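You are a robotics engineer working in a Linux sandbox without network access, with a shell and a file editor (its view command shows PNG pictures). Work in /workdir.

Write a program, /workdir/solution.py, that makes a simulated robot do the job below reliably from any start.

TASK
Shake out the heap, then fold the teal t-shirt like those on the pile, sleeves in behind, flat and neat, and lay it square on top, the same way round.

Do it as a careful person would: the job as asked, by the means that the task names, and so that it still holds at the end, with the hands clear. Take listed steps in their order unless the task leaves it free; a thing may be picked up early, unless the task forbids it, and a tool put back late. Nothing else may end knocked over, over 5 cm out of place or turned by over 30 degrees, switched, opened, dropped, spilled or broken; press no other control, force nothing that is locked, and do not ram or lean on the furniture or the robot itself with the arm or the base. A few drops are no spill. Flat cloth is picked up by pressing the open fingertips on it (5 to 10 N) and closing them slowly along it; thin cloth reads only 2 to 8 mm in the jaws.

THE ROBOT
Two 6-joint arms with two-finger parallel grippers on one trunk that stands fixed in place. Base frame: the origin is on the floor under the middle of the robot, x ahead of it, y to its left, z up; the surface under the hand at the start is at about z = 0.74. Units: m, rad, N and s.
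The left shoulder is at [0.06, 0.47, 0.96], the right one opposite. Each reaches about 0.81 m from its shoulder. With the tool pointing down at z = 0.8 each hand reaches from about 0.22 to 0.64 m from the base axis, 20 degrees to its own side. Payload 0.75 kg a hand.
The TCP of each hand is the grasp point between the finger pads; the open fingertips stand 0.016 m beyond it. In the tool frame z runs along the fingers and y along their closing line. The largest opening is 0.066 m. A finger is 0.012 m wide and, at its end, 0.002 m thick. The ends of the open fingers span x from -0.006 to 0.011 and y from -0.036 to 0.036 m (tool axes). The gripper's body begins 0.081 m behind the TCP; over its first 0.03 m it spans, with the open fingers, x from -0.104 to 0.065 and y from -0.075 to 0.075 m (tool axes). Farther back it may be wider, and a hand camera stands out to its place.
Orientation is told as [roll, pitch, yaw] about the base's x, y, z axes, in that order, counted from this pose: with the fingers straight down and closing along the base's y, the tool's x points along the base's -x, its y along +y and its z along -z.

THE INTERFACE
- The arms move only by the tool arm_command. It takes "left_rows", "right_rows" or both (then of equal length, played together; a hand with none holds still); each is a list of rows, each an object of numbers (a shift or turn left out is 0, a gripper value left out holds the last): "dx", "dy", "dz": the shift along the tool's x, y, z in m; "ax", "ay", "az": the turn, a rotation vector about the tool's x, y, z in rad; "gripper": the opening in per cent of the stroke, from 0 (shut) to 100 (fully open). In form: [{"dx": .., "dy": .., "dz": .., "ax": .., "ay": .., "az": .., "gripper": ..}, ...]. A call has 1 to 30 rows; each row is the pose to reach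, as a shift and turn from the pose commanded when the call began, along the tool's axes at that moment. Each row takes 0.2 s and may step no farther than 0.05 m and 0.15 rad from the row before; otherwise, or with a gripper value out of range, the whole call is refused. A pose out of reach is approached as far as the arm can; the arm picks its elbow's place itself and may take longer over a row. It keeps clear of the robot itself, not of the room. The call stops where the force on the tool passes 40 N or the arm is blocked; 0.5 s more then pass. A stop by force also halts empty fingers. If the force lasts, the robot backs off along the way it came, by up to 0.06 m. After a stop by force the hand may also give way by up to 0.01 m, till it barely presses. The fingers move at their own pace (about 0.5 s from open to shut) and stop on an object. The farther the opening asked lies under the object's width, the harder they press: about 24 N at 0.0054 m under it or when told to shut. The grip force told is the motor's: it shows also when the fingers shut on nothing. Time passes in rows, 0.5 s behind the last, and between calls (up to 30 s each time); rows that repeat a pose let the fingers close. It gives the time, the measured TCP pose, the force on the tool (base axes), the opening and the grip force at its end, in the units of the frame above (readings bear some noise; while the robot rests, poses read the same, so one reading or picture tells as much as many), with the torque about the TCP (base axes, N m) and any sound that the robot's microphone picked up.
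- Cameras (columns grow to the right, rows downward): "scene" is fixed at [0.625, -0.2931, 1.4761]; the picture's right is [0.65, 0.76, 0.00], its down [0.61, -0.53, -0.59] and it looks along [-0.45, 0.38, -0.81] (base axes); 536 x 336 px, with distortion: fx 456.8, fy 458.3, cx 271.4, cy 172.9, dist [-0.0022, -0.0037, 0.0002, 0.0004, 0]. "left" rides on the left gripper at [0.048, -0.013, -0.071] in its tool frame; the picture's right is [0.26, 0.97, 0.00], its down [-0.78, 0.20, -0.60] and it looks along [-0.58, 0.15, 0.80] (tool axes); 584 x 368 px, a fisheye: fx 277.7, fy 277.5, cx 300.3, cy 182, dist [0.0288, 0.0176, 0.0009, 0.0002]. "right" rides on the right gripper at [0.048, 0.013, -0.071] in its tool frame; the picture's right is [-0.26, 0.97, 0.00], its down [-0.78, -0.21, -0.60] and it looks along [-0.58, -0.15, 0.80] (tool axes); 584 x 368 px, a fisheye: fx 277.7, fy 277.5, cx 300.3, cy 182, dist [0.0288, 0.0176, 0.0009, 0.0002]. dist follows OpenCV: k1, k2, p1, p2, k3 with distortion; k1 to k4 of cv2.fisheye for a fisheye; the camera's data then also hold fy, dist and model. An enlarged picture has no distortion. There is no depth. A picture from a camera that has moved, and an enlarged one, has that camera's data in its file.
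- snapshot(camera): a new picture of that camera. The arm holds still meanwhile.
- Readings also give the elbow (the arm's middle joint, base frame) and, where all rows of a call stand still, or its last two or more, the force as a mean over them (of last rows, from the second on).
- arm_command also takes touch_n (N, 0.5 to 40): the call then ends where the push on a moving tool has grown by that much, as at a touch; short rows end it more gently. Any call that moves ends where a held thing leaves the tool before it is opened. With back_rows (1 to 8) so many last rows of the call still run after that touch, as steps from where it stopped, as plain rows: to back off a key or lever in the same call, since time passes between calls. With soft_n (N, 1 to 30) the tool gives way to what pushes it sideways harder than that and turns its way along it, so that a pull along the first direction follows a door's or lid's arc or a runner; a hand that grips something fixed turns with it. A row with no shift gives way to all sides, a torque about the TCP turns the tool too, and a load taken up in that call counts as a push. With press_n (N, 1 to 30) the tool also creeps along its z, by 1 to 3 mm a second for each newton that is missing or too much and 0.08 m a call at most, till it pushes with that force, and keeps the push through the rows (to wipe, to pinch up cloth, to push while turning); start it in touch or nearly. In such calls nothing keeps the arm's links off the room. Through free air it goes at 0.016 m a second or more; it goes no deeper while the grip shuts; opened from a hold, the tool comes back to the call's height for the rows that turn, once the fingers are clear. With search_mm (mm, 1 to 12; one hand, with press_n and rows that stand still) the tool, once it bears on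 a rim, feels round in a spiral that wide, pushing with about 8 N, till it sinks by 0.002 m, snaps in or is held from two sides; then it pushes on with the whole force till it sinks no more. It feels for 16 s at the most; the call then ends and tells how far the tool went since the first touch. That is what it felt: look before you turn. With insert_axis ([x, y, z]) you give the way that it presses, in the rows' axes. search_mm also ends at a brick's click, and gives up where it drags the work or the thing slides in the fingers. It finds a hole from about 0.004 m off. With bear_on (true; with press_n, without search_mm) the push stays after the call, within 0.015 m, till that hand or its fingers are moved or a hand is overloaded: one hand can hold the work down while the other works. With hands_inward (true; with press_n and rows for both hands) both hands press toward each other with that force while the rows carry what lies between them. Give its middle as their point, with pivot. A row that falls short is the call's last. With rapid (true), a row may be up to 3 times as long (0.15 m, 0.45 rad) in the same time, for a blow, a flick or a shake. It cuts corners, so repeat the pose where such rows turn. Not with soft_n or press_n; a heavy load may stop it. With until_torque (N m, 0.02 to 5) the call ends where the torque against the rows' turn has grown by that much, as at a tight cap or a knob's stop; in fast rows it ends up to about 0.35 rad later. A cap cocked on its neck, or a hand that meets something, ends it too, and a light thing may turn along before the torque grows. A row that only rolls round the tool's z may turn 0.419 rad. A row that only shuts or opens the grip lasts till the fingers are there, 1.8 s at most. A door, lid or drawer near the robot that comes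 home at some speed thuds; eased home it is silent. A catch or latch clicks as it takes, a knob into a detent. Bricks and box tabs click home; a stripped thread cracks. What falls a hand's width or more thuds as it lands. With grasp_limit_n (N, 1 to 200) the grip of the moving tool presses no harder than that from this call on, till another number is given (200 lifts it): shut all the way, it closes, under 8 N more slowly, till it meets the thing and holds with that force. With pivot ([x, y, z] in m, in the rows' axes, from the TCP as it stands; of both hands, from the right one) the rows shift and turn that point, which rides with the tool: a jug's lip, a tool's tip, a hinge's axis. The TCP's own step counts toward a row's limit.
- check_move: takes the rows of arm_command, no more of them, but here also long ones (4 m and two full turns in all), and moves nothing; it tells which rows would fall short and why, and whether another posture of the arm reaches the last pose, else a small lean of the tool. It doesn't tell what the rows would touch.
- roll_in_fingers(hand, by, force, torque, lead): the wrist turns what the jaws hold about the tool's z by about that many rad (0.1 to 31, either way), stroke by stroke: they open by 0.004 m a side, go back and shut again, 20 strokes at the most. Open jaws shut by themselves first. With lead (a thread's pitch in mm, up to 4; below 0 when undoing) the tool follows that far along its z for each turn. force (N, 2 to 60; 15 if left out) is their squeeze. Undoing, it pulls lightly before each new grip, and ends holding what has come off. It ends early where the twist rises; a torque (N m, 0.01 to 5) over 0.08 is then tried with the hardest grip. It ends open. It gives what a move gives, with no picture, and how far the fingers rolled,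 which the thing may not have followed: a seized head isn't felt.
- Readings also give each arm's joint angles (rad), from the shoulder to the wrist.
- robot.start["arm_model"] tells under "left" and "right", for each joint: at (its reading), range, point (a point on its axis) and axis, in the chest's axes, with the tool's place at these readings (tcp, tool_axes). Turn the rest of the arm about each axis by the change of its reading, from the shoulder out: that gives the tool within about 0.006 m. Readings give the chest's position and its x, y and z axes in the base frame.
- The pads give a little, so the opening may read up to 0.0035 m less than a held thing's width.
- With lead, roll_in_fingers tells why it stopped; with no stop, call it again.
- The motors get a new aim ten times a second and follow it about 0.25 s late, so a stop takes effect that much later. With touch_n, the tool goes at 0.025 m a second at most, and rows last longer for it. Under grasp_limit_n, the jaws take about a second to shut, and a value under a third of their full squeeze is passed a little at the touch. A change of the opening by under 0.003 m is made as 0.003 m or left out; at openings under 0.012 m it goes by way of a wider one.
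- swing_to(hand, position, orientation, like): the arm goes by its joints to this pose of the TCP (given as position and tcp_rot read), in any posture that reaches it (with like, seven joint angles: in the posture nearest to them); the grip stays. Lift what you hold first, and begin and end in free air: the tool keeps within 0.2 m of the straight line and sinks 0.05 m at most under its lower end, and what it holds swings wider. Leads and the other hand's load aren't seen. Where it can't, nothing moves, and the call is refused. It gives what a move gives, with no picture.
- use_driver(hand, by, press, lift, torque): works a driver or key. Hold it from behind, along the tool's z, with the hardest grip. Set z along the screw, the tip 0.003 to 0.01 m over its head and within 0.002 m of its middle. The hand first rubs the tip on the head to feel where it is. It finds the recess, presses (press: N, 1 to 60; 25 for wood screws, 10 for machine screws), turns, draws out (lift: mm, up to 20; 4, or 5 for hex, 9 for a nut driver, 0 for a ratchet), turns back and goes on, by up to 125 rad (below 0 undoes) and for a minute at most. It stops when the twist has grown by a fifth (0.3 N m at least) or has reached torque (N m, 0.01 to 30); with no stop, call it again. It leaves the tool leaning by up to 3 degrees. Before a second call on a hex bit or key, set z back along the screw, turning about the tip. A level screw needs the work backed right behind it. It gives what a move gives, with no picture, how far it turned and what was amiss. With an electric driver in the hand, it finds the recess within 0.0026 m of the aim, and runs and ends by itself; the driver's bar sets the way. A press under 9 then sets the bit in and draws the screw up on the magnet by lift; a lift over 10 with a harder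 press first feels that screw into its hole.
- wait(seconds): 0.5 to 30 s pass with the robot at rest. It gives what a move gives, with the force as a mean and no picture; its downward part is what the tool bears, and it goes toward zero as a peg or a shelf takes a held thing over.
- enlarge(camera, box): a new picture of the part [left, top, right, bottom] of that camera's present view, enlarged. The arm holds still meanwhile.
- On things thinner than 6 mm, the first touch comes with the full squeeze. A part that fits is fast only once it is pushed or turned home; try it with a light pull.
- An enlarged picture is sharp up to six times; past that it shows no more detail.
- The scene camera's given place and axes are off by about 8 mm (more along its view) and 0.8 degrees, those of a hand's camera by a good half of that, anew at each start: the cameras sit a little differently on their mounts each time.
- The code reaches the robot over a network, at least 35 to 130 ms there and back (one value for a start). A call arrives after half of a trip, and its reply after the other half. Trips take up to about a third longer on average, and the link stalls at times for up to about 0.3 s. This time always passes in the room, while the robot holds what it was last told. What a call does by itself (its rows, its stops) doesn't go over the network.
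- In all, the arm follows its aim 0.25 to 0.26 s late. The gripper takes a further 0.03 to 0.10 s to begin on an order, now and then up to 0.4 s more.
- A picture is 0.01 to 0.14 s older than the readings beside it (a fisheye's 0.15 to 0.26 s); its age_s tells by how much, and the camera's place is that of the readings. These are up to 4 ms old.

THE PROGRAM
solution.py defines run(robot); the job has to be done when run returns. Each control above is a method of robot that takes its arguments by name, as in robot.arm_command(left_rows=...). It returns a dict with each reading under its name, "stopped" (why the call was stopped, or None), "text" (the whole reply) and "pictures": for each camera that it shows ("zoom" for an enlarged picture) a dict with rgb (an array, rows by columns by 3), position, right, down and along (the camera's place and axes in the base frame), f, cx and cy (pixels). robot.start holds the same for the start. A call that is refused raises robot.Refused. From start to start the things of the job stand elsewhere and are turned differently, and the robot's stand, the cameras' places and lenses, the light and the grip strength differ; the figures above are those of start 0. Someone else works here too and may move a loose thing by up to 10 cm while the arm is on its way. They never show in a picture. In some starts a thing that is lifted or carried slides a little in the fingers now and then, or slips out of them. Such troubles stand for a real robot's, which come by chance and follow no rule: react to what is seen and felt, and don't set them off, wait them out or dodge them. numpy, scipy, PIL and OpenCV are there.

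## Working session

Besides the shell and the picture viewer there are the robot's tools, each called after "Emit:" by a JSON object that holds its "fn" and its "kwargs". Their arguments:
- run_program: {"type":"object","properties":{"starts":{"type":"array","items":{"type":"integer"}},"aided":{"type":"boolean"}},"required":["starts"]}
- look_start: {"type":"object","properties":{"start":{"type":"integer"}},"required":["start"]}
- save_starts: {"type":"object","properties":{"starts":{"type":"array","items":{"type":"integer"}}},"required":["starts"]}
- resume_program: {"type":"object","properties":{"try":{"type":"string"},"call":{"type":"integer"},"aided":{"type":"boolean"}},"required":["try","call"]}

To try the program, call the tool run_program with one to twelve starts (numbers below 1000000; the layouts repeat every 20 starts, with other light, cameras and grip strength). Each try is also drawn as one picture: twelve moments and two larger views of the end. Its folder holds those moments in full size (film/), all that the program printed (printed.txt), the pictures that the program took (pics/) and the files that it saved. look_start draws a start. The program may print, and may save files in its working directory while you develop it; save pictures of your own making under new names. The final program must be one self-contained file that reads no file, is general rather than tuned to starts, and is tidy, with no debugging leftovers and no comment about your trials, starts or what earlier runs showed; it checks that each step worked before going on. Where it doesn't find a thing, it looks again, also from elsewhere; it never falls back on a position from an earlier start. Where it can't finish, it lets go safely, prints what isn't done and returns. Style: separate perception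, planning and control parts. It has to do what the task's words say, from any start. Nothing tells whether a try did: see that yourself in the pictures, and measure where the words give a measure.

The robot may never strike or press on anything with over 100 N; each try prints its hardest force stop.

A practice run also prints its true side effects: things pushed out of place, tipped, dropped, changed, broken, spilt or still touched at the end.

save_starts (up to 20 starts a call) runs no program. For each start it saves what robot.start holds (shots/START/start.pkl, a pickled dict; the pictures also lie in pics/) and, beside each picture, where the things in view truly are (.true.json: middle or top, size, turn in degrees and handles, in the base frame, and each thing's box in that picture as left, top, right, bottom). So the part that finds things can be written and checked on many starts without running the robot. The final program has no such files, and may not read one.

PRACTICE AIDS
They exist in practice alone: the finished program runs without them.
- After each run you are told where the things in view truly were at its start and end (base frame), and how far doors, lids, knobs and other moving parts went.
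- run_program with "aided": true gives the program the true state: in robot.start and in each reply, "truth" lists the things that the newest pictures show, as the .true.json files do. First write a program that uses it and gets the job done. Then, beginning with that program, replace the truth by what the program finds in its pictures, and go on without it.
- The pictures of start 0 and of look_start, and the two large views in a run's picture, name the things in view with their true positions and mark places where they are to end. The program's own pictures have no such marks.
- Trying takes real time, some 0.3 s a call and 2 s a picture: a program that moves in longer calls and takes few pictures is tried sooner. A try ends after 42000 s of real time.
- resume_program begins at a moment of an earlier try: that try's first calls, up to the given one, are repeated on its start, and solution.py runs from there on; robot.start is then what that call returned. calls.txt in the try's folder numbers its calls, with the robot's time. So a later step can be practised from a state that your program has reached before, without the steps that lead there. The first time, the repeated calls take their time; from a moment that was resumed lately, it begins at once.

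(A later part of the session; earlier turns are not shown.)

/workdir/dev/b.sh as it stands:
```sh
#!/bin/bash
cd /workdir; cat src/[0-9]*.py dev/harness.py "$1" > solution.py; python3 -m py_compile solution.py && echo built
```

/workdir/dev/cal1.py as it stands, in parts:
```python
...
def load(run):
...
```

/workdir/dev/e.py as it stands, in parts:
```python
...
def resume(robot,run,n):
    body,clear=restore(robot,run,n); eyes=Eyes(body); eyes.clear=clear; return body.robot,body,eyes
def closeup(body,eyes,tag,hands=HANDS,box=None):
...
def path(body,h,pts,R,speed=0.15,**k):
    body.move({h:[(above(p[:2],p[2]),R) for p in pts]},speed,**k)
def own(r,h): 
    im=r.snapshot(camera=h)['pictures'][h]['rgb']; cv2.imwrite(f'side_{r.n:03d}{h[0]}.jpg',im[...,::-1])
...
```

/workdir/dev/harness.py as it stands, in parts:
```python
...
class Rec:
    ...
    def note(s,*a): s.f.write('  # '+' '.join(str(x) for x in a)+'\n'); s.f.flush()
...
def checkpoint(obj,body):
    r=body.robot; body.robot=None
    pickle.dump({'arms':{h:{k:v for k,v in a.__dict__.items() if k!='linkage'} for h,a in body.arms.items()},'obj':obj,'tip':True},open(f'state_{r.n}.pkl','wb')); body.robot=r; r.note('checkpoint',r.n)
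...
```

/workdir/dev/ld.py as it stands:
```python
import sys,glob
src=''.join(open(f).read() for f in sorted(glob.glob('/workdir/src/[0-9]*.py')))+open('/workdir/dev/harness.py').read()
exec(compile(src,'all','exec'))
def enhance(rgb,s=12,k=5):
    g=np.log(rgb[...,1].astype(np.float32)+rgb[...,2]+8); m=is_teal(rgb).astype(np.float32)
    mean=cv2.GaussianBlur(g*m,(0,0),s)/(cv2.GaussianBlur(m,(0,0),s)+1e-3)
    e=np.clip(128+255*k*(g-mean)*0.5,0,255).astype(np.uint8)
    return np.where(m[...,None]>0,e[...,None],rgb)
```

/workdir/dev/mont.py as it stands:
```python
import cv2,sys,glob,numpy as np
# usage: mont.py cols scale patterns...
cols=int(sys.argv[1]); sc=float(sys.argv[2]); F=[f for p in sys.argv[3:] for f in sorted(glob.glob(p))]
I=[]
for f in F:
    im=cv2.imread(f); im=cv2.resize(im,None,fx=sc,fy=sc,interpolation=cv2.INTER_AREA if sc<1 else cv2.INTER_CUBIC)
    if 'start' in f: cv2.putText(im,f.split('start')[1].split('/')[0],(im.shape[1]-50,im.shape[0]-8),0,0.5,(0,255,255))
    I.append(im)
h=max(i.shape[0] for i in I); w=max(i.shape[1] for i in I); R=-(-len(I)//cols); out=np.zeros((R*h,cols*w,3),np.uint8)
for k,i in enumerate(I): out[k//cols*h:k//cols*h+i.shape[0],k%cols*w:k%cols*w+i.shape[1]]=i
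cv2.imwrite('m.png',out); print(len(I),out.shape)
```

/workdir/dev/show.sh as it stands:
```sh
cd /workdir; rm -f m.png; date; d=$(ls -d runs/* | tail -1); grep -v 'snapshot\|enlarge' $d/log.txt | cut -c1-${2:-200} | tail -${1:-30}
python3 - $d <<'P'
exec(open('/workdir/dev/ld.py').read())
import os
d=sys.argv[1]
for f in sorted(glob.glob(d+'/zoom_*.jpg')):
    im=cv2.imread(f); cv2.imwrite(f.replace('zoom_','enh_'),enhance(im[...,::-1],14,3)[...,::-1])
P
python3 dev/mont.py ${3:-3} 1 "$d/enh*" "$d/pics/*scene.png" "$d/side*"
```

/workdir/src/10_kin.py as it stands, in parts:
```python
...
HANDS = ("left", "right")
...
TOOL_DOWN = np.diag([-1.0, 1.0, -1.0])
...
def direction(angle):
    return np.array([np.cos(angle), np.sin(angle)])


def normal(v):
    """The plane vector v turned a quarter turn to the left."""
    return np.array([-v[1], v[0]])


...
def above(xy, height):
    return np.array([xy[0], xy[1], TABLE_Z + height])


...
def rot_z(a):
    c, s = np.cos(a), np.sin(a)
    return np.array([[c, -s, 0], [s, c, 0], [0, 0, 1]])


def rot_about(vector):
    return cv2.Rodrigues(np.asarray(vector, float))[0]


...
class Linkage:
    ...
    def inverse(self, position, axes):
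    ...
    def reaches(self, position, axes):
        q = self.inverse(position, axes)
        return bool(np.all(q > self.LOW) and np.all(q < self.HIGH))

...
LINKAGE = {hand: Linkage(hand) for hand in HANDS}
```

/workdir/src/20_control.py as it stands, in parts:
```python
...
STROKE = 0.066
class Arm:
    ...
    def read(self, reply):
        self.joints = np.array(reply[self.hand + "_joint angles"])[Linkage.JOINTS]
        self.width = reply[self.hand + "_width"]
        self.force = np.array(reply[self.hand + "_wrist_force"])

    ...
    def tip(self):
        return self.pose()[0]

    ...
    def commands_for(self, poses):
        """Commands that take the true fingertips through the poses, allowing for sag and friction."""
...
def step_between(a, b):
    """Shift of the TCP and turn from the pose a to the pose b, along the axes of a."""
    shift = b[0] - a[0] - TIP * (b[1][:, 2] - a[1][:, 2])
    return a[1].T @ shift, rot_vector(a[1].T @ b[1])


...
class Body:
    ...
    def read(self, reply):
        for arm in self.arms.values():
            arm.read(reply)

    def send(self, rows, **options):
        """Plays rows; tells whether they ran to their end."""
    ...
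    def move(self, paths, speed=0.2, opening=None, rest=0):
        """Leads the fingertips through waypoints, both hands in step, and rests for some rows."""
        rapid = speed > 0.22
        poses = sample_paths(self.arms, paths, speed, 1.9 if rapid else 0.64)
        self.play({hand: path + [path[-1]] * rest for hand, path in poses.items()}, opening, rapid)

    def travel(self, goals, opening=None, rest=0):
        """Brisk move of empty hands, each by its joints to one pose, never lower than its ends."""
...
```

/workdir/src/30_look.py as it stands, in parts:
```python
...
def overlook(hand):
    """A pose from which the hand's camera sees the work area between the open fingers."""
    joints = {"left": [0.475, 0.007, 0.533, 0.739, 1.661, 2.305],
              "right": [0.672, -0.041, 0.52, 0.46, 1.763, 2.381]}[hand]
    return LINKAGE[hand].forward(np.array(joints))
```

View /workdir/m.png

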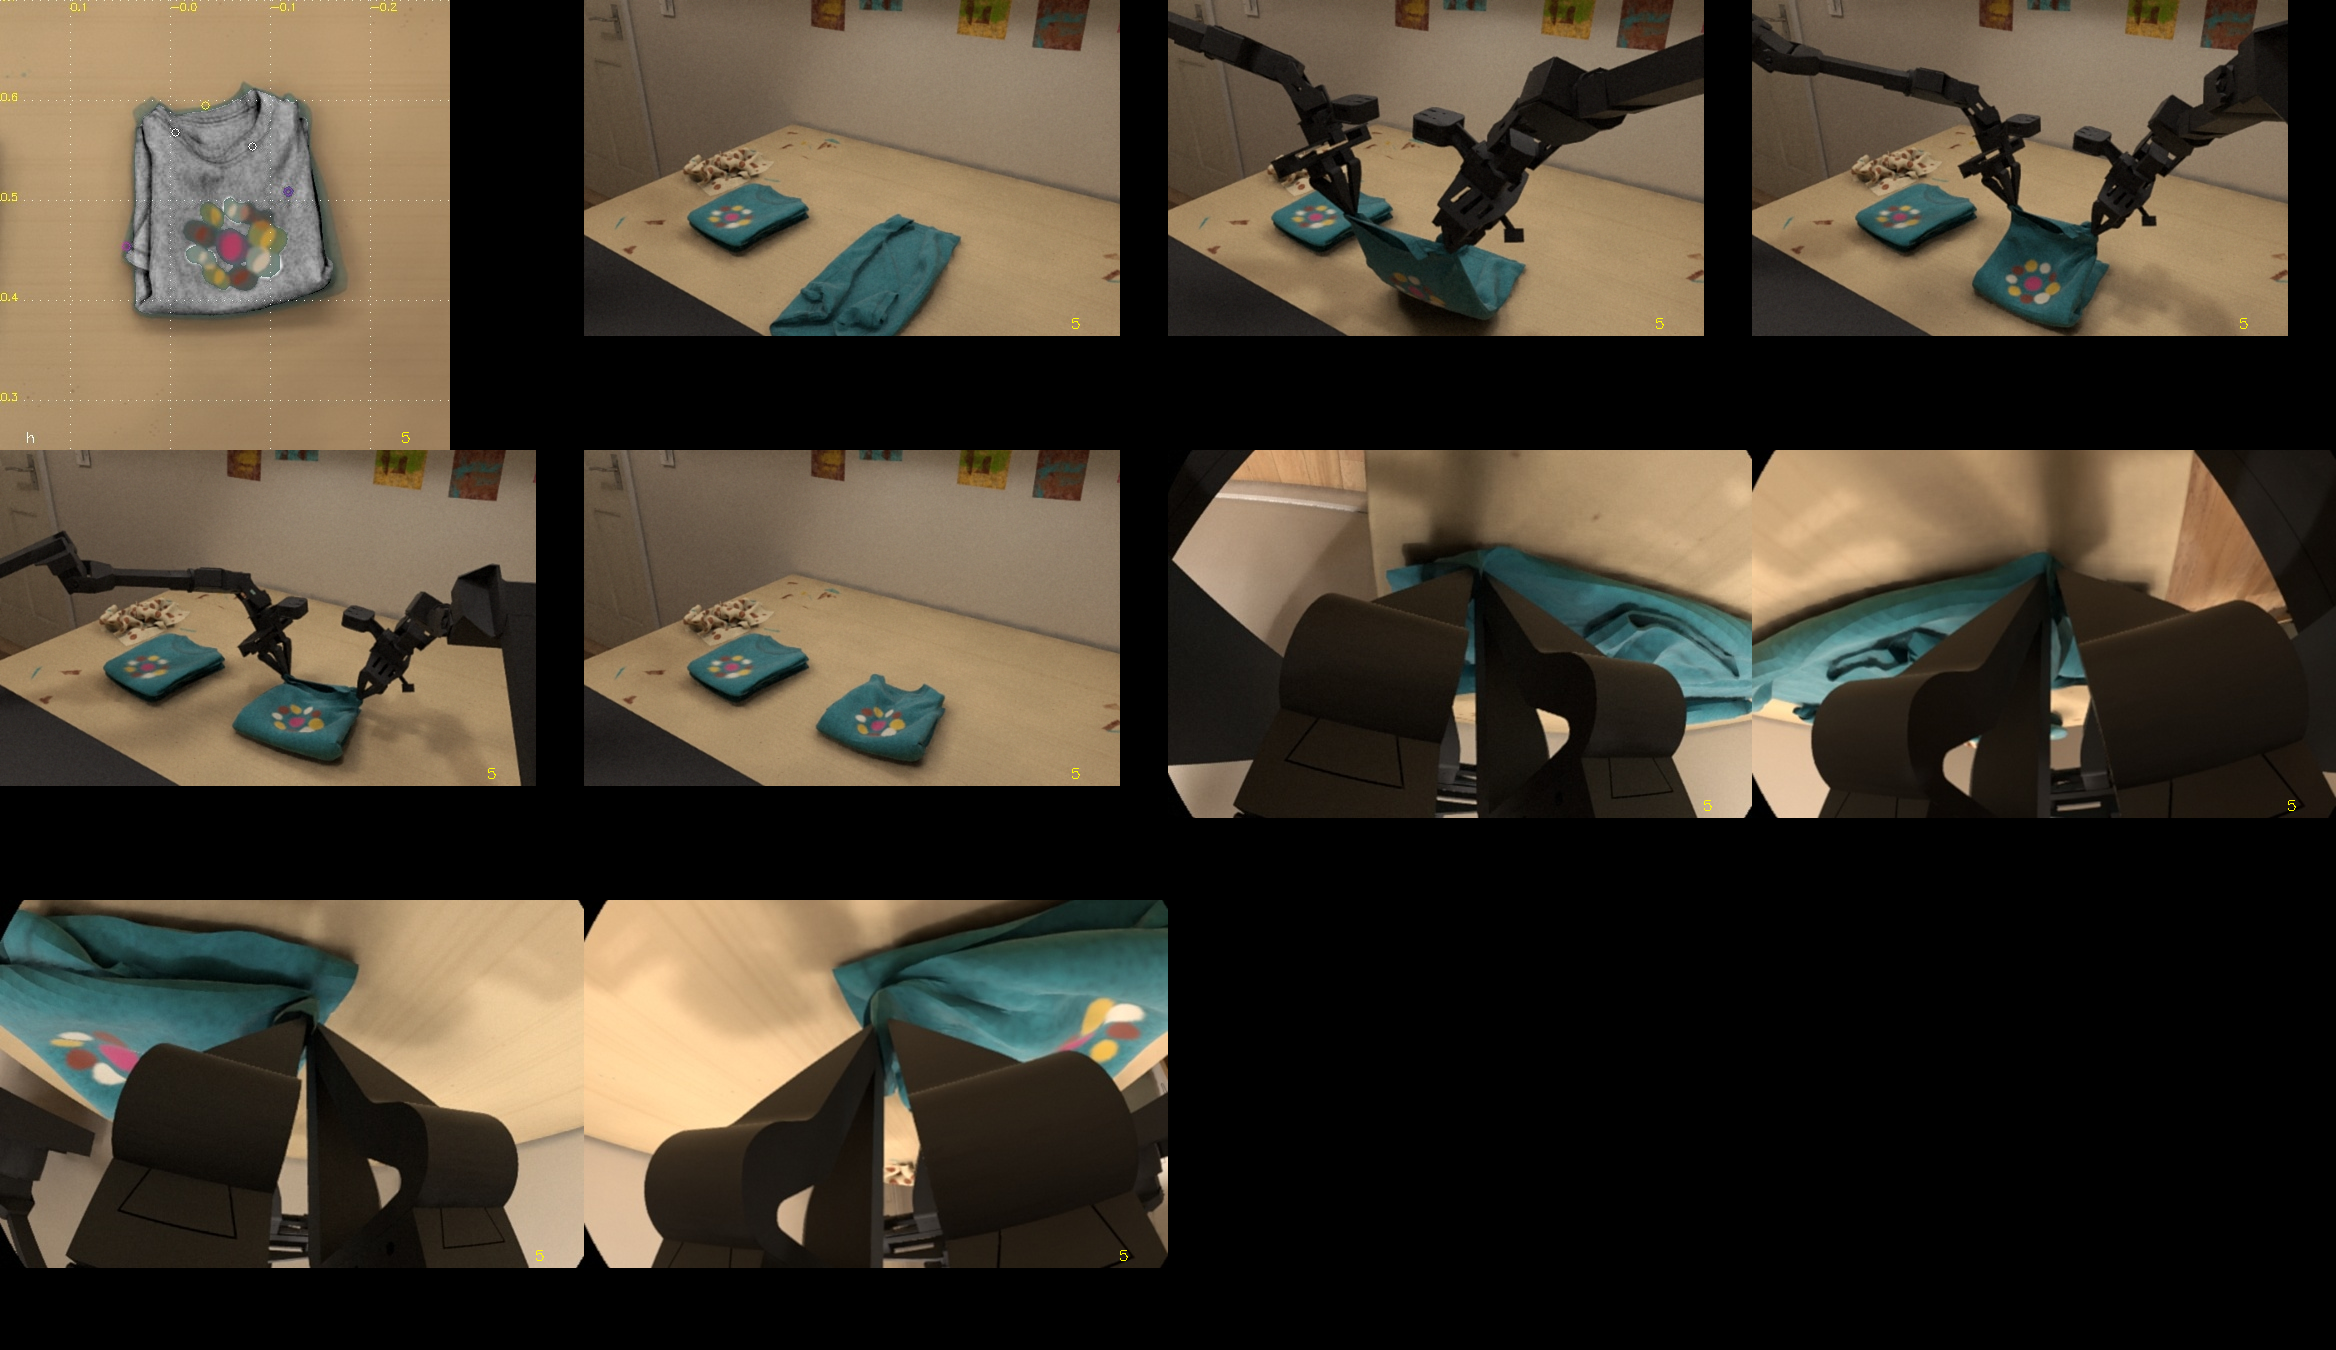

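```bash
cd /workdir && cat >> dev/lib1.py <<'E'
def tilted(yaw,t): return rot_z(yaw)@rot_about([-t,0,0])@TOOL_DOWN
def clamp(body,h,edge,yaw,t=0.78,w=0.06,push=0.008,level=0.0):
    R=tilted(yaw,t); out=normal(direction(yaw))
    def centre(s,z,w): return above(edge+out*(s-w/2*np.cos(t)),level+z+w/2*np.sin(t))
    body.travel({h:(centre(0.02,0.07,w),R)},{h:w})
    body.move({h:[(centre(0.02,-0.002,w),R),(centre(-push,-0.002,w),R)]},0.1); body.robot.note('in',body.arms[h].tip(),body.arms[h].force); body.robot.snapshot(camera='scene')
    W=np.linspace(w,0.012,5)[1:]; arm=body.arms[h]; o=arm.command; C=arm.commands_for([(centre(-push,-0.001,x),R) for x in W]); rows=[]
    for c,x in zip(C+[C[-1]],list(W)+[0]):
        rows.append(dict(zip(("dx","dy","dz","ax","ay","az"),map(float,np.concatenate(step_between(o,c)))),gripper=100*x/STROKE))
    arm.command=C[-1]; arm.goal=(centre(-push,-0.001,W[-1]),R); body.send({h:rows}); body.robot.note('clamped',arm.tip(),arm.force,arm.width); return R
E
cat dev/lib1.py > dev/e.py && cat >> dev/e.py <<'E'
def run(robot):
    r,body,eyes=resume(robot,'030_start5',253); B=(0.25,0.7,0.05,0.5)
    R=clamp(body,'left',np.array([0.487,0.033]),0.0); r.snapshot(camera='scene'); own(r,'left')
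    path(body,'left',[(0.487,0.03,0.03),(0.487,0.05,0.065),(0.486,0.12,0.09),(0.485,0.18,0.09)],R,0.12); r.snapshot(camera='scene')
    path(body,'left',[(0.484,0.24,0.085),(0.483,0.28,0.075)],R,0.12); r.snapshot(camera='scene')
    path(body,'left',[(0.482,0.345,0.065),(0.482,0.36,0.055)],R,0.1,rest=1); r.snapshot(camera='scene'); own(r,'left')
    path(body,'left',[(0.482,0.355,0.062),(0.482,0.356,0.063),(0.482,0.40,0.075),(0.482,0.43,0.13)],R,0.08,opening={'left':0.04})
    body.travel({h:overlook(h) for h in HANDS},{h:STROKE for h in HANDS},rest=2); closeup(body,eyes,'p',box=B,hands=['left']); r.snapshot(camera='scene'); r.enlarge(camera='scene',box=[70,150,270,290]); checkpoint(eyes.clear,body)
E
dev/b.sh dev/e.py; python3 - <<'P'
exec(open('dev/ld.py').read()); exec(open('dev/lib1.py').read())
R=tilted(0,0.78); print(R)
for p in [(0.487,0.02,0.0),(0.485,0.18,0.09),(0.482,0.36,0.055),(0.482,0.43,0.13)]: print(LINKAGE['left'].inverse(above(p,p[2]),R),LINKAGE['left'].reaches(above(p,p[2]),R))
P
```

```text
built
[[-1.     0.     0.   ]
 [ 0.     0.711 -0.703]
 [ 0.    -0.703 -0.711]]
[ 0.61   0.984  1.242  1.066  0.719 -0.161] True
[ 0.315  0.59   1.677  1.026  0.898 -0.37 ] True
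[-0.098  0.616  1.788  0.923  1.071 -0.703] True
[-0.259  0.483  1.708  0.783  1.3   -0.616] True
```

Emit:
{"fn": "resume_program", "kwargs": {"try": "030_start5", "call": 253, "aided": true}}

```text
start 5: the program ran to its end; ended at 372 s after 19 calls; force stops 0; side effects: none; picture: runs/031_start5/film.png
truly, at the start (base frame, m): teal t-shirt middle [0.475, -0.086, 0.771], its own corners (two of the hem, then the upper outer ends) [[0.466, -0.126, 0.741], [0.447, -0.076, 0.742], [0.463, 0.034, 0.741], [0.531, -0.123, 0.741]], the middle of its top edge [0.475, -0.062, 0.783], 20% lying open; folded teal t-shirt middle [0.475, 0.277, 0.771], turned -94.0 degrees; folded teal t-shirt middle [0.485, 0.276, 0.75], turned -97.0 degrees
truly, at the end (base frame, m): teal t-shirt middle [0.472, 0.28, 0.794], its own corners (two of the hem, then the upper outer ends) [[0.556, 0.331, 0.786], [0.541, 0.247, 0.787], [0.497, 0.211, 0.792], [0.437, 0.384, 0.791]], the middle of its top edge [0.585, 0.305, 0.782], 27% lying open
```

```bash
cd /workdir && dev/show.sh 60 200 4; python3 dev/mont.py 4 1 "runs/031_start5/enh*" "runs/031_start5/pics/*scene.png" "runs/031_start5/side*" "$(ls runs/031_start5/pics/*zoom.png | tail -1)"
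```

```text
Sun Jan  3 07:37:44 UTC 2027
254 arm_command t=356.1 real=1 rapid=True | l n=7 [0.4886, 0.037, 0.8443] F=[0.6, 0.3, 1.2] w=0.0602 
255 arm_command t=358.1 real=6  | l n=6 [0.4935, 0.0154, 0.7737] F=[-2.9, 6.3, 5.0] w=0.0602 
  # in [0.494 0.006 0.764] [-2.9  6.3  5. ]
257 arm_command t=361.1 real=29  | l n=5 [0.4867, 0.0226, 0.7588] F=[0.6, -2.0, 5.0] w=0.0101 
  # clamped [0.487 0.014 0.749] [ 0.6 -2.   5. ] 0.0101
260 arm_command t=363.6 real=29  | l n=9 [0.4842, 0.1876, 0.8368] F=[2.8, -1.0, -2.1] w=0.009 
262 arm_command t=365.3 real=23  | l n=5 [0.4818, 0.2882, 0.8231] F=[1.0, -1.0, -0.7] w=0.009 
264 arm_command t=367.1 real=25  | l n=6 [0.478, 0.3642, 0.8026] F=[-2.2, -1.7, 3.1] w=0.0092 
267 arm_command t=369.5 real=17  | l n=8 [0.4797, 0.4389, 0.8753] F=[0.2, 0.5, -0.7] w=0.0403 
268 arm_command t=371.9 real=2 rapid=True | l n=9 [0.2919, 0.198, 1.4302] F=[-0.1, 0.6, -3.2] w=0.0661 | r n=9 [0.2589, -0.2048, 1.4137] F=[0.3, 0.1, -1.3] w=0.0655 
  # checkpoint 272
10 (1350, 2336, 3)
11 (1350, 2336, 3)
```

View /workdir/m.png

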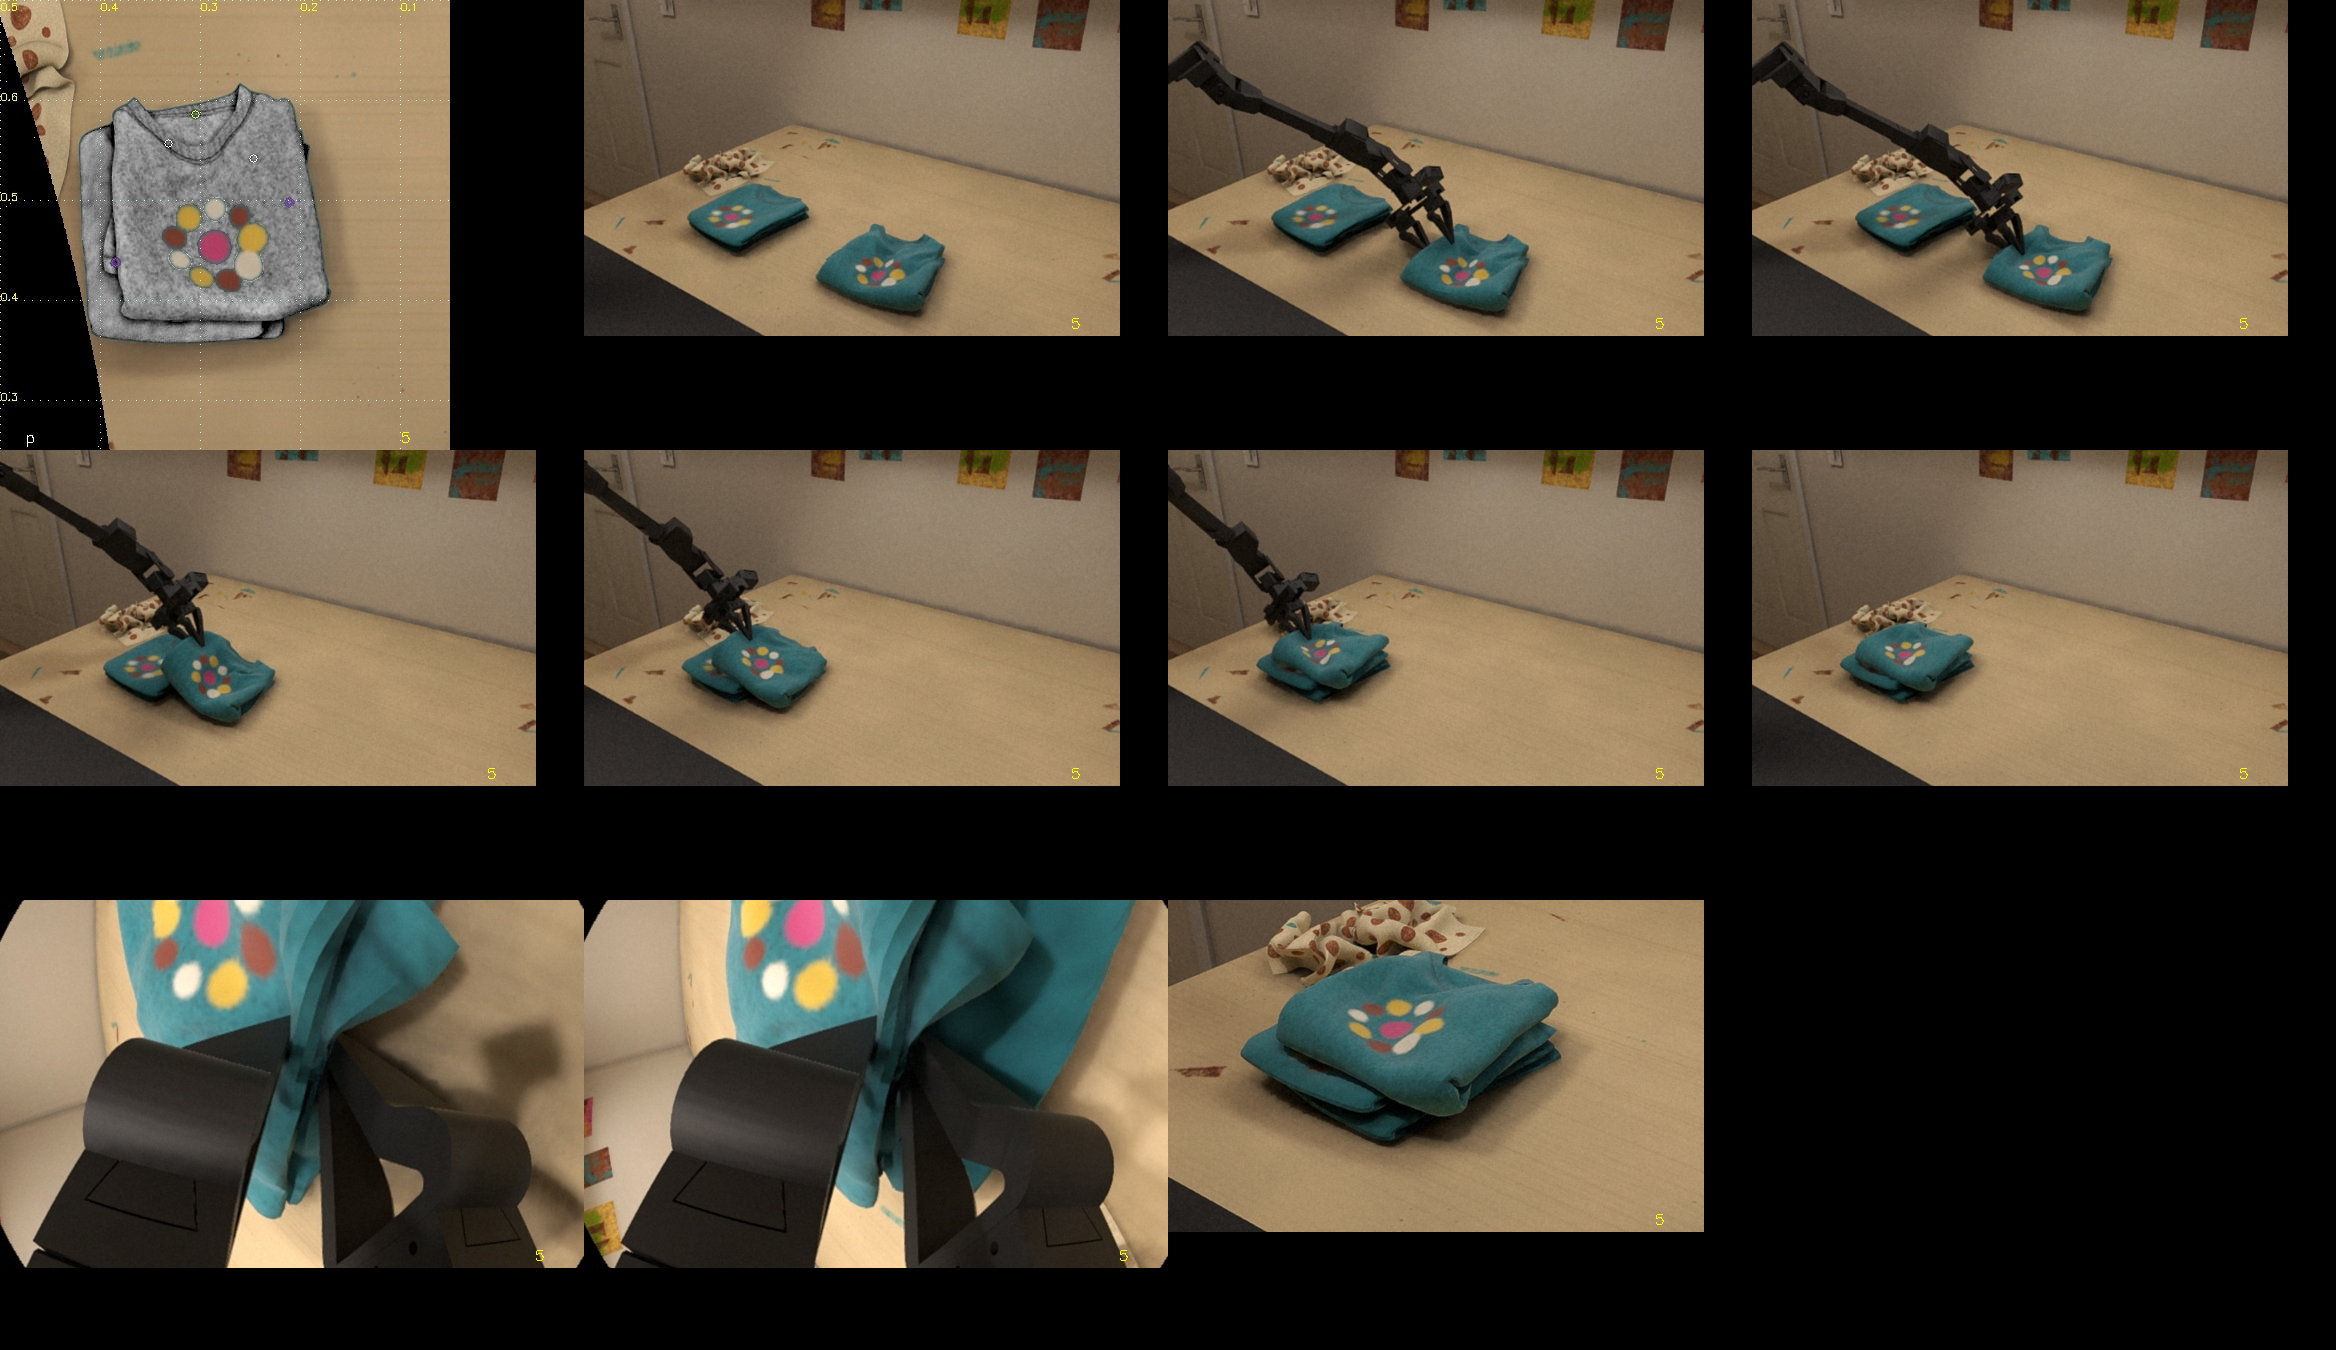

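```bash
cd /workdir && python3 - <<'P'
import pickle
L=[]
with open('runs/031_start5/log.pkl','rb') as fh:
    while True:
        try: L.append(pickle.load(fh))
        except Exception: break
for n,name,k,o in L:
    t=o.get('truth')
    if t and name!='arm_command': print(n,name,k,[(x['name'][:6],x['centre'],x.get('yaw'),x.get('top_z'),x.get('corners')) for x in t])
P
```

```text
256 snapshot {'camera': 'scene'} [('teal t', [0.483, -0.057, 0.756], None, 0.788, [[0.394, 0.034, 0.753], [0.409, -0.158, 0.775], [0.6, -0.123, 0.757], [0.58, 0.032, 0.763]]), ('folded', [0.475, 0.277, 0.771], -94.0, None, None), ('folded', [0.485, 0.276, 0.75], -97.0, None, None)]
258 snapshot {'camera': 'scene'} [('teal t', [0.483, -0.053, 0.755], None, 0.79, [[0.393, 0.037, 0.752], [0.409, -0.154, 0.778], [0.601, -0.118, 0.756], [0.578, 0.039, 0.758]]), ('folded', [0.475, 0.277, 0.771], -94.0, None, None), ('folded', [0.485, 0.276, 0.75], -97.0, None, None)]
259 snapshot {'camera': 'left'} [('teal t', [0.483, -0.053, 0.755], None, 0.79, [[0.393, 0.037, 0.752], [0.409, -0.154, 0.778], [0.601, -0.118, 0.756], [0.578, 0.039, 0.758]]), ('folded', [0.475, 0.277, 0.771], -94.0, None, None), ('folded', [0.485, 0.276, 0.75], -97.0, None, None)]
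261 snapshot {'camera': 'scene'} [('teal t', [0.477, 0.13, 0.784], None, 0.854, [[0.404, 0.217, 0.803], [0.397, 0.041, 0.776], [0.591, 0.071, 0.75], [0.564, 0.218, 0.809]]), ('folded', [0.475, 0.277, 0.771], -94.0, None, None), ('folded', [0.485, 0.276, 0.75], -97.0, None, None), ('spotte', [0.632, 0.521, 0.755], None, 0.796, [[0.505, 0.443, 0.741], [0.748, 0.454, 0.742], [0.768, 0.591, 0.741], [0.553, 0.601, 0.741]])]
263 snapshot {'camera': 'scene'} [('teal t', [0.474, 0.214, 0.787], None, 0.841, [[0.391, 0.297, 0.794], [0.396, 0.116, 0.774], [0.581, 0.147, 0.762], [0.568, 0.31, 0.8]]), ('folded', [0.474, 0.293, 0.771], -92.0, None, None), ('folded', [0.485, 0.276, 0.75], -97.0, None, None), ('spotte', [0.632, 0.521, 0.755], None, 0.796, [[0.505, 0.443, 0.741], [0.748, 0.454, 0.742], [0.768, 0.591, 0.741], [0.553, 0.601, 0.741]])]
265 snapshot {'camera': 'scene'} [('teal t', [0.473, 0.281, 0.794], None, 0.824, [[0.387, 0.369, 0.791], [0.395, 0.182, 0.802], [0.588, 0.213, 0.786], [0.57, 0.376, 0.794]]), ('folded', [0.471, 0.32, 0.771], -90.0, None, None), ('folded', [0.485, 0.282, 0.75], -96.0, None, None), ('spotte', [0.632, 0.521, 0.755], None, 0.796, [[0.505, 0.443, 0.741], [0.748, 0.454, 0.742], [0.768, 0.591, 0.741], [0.553, 0.601, 0.741]])]
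266 snapshot {'camera': 'left'} [('teal t', [0.473, 0.281, 0.794], None, 0.824, [[0.387, 0.369, 0.791], [0.395, 0.182, 0.802], [0.588, 0.213, 0.786], [0.57, 0.376, 0.794]]), ('folded', [0.471, 0.32, 0.771], -90.0, None, None), ('folded', [0.485, 0.282, 0.75], -96.0, None, None), ('spotte', [0.632, 0.521, 0.755], None, 0.796, [[0.505, 0.443, 0.741], [0.748, 0.454, 0.742], [0.768, 0.591, 0.741], [0.553, 0.601, 0.741]])]
269 snapshot {'camera': 'left'} [('teal t', [0.472, 0.28, 0.794], None, 0.826, [[0.38, 0.361, 0.791], [0.394, 0.177, 0.792], [0.588, 0.213, 0.781], [0.57, 0.377, 0.794]])]
270 enlarge {'camera': 'left', 'box': [185, 221, 364, 368]} [('teal t', [0.472, 0.28, 0.794], None, 0.826, [[0.38, 0.361, 0.791], [0.394, 0.177, 0.792], [0.588, 0.213, 0.781], [0.57, 0.377, 0.794]])]
271 snapshot {'camera': 'scene'} [('teal t', [0.472, 0.28, 0.794], None, 0.826, [[0.38, 0.361, 0.791], [0.394, 0.177, 0.792], [0.588, 0.213, 0.781], [0.57, 0.377, 0.794]])]
272 enlarge {'camera': 'scene', 'box': [70, 150, 270, 290]} [('teal t', [0.472, 0.28, 0.794], None, 0.826, [[0.38, 0.361, 0.791], [0.394, 0.177, 0.792], [0.588, 0.213, 0.781], [0.57, 0.377, 0.794]])]
```

```bash
cd /workdir && cat dev/lib1.py > dev/e.py && cat >> dev/e.py <<'E'
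def run(robot):
    r,body,eyes=resume(robot,'030_start5',253); B=(0.25,0.7,0.05,0.5)
    R=clamp(body,'left',np.array([0.48,0.033]),0.05,push=0.014)
    def snap():
        r.snapshot(camera='scene'); r.note([(x['name'][:6],x['centre'],x.get('yaw'),x.get('corners')) for x in r.truth[:3]])
    path(body,'left',[(0.48,0.025,0.05),(0.48,0.04,0.14),(0.478,0.10,0.21),(0.475,0.16,0.235)],R,0.15); snap()
    R=tilted(-0.1,0.78)
    path(body,'left',[(0.472,0.215,0.235)],R,0.12,rest=1); snap()
    path(body,'left',[(0.473,0.245,0.205),(0.476,0.305,0.165)],R,0.1); snap()
    path(body,'left',[(0.478,0.34,0.115),(0.48,0.355,0.058)],R,0.1,rest=1); snap()
    path(body,'left',[(0.48,0.35,0.065),(0.48,0.351,0.066),(0.48,0.395,0.078),(0.48,0.42,0.13)],R,0.08,opening={'left':0.04})
    body.travel({h:overlook(h) for h in HANDS},{h:STROKE for h in HANDS},rest=2); closeup(body,eyes,'p',box=B,hands=['left']); snap(); r.enlarge(camera='scene',box=[70,150,270,290]); checkpoint(eyes.clear,body)
E
dev/b.sh dev/e.py
```

```text
built
```

Emit:
{"fn": "resume_program", "kwargs": {"try": "030_start5", "call": 253, "aided": true}}

```text
start 5: the program ran to its end; ended at 374 s after 18 calls; force stops 0; side effects: none; picture: runs/032_start5/film.png
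truly, at the start (base frame, m): teal t-shirt middle [0.475, -0.086, 0.771], its own corners (two of the hem, then the upper outer ends) [[0.466, -0.126, 0.741], [0.447, -0.076, 0.742], [0.463, 0.034, 0.741], [0.531, -0.123, 0.741]], the middle of its top edge [0.475, -0.062, 0.783], 20% lying open; folded teal t-shirt middle [0.475, 0.277, 0.771], turned -94.0 degrees; folded teal t-shirt middle [0.485, 0.276, 0.75], turned -97.0 degrees
truly, at the end (base frame, m): teal t-shirt middle [0.467, 0.269, 0.789], its own corners (two of the hem, then the upper outer ends) [[0.53, 0.328, 0.783], [0.536, 0.161, 0.744], [0.509, 0.103, 0.743], [0.448, 0.392, 0.789]], the middle of its top edge [0.524, 0.301, 0.787], 32% lying open
```

```bash
cd /workdir && dev/show.sh 60 330 4; python3 dev/mont.py 4 1 "runs/032_start5/enh*" "runs/032_start5/pics/*scene.png" "$(ls runs/032_start5/pics/*zoom.png | tail -1)"
```

```text
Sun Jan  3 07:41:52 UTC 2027
254 arm_command t=356.1 real=1 rapid=True | l n=7 [0.4807, 0.0367, 0.8439] F=[0.5, 0.3, 1.2] w=0.0602 
255 arm_command t=357.9 real=5  | l n=6 [0.488, 0.0102, 0.7739] F=[-2.3, 4.1, 2.6] w=0.0605 
  # in [0.489 0.001 0.763] [-2.3  4.1  2.6]
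257 arm_command t=360.8 real=28  | l n=5 [0.4799, 0.0169, 0.7584] F=[0.6, -2.0, 5.1] w=0.0104 
  # clamped [0.48  0.008 0.748] [ 0.6 -2.   5.1] 0.0104
258 arm_command t=363.4 real=31  | l n=10 [0.4768, 0.1693, 0.9817] F=[2.5, -1.6, -0.6] w=0.009 
  # [('teal t', [0.472, 0.153, 0.884], None, [[0.403, 0.208, 0.963], [0.411, 0.097, 0.807], [0.581, 0.149, 0.82], [0.552, 0.211, 0.947]]), ('folded', [0.475, 0.277, 0.771], -94.0, None), ('folded', [0.485, 0.276, 0.75], -97.0, None)]
260 arm_command t=364.9 real=15  | l n=4 [0.4731, 0.2249, 0.984] F=[-1.1, 0.1, -0.2] w=0.009 
  # [('teal t', [0.467, 0.195, 0.887], None, [[0.395, 0.146, 0.817], [0.498, 0.098, 0.745], [0.566, 0.239, 0.93], [0.409, 0.275, 0.963]]), ('folded', [0.475, 0.277, 0.771], -94.0, None), ('folded', [0.485, 0.276, 0.75], -97.0, None)]
262 arm_command t=366.7 real=23  | l n=6 [0.4765, 0.3135, 0.9115] F=[0.1, -0.3, -0.1] w=0.009 
  # [('teal t', [0.468, 0.248, 0.836], None, [[0.383, 0.177, 0.784], [0.508, 0.103, 0.752], [0.562, 0.334, 0.874], [0.407, 0.353, 0.882]]), ('folded', [0.475, 0.277, 0.771], -94.0, None), ('folded', [0.485, 0.276, 0.75], -97.0, None)]
264 arm_command t=369.0 real=29  | l n=8 [0.4776, 0.3624, 0.8046] F=[-2.0, -0.9, 2.0] w=0.009 
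  # [('teal t', [0.467, 0.269, 0.789], None, [[0.377, 0.181, 0.78], [0.508, 0.103, 0.751], [0.575, 0.352, 0.804], [0.4, 0.388, 0.792]]), ('folded', [0.475, 0.277, 0.771], -94.0, None), ('folded', [0.485, 0.276, 0.75], -97.0, None)]
266 arm_command t=371.2 real=16  | l n=8 [0.4796, 0.4286, 0.8752] F=[0.0, -0.4, -2.3] w=0.04 
267 arm_command t=373.6 real=2 rapid=True | l n=9 [0.2941, 0.2004, 1.4302] F=[-0.6, 0.2, -3.8] w=0.0661 | r n=9 [0.259, -0.2047, 1.4136] F=[0.6, -0.8, -1.4] w=0.0655 
  # [('teal t', [0.467, 0.269, 0.789], None, [[0.376, 0.181, 0.78], [0.508, 0.103, 0.751], [0.576, 0.353, 0.802], [0.397, 0.388, 0.79]])]
  # checkpoint 271
8 (900, 2144, 3)
9 (1350, 2144, 3)
```

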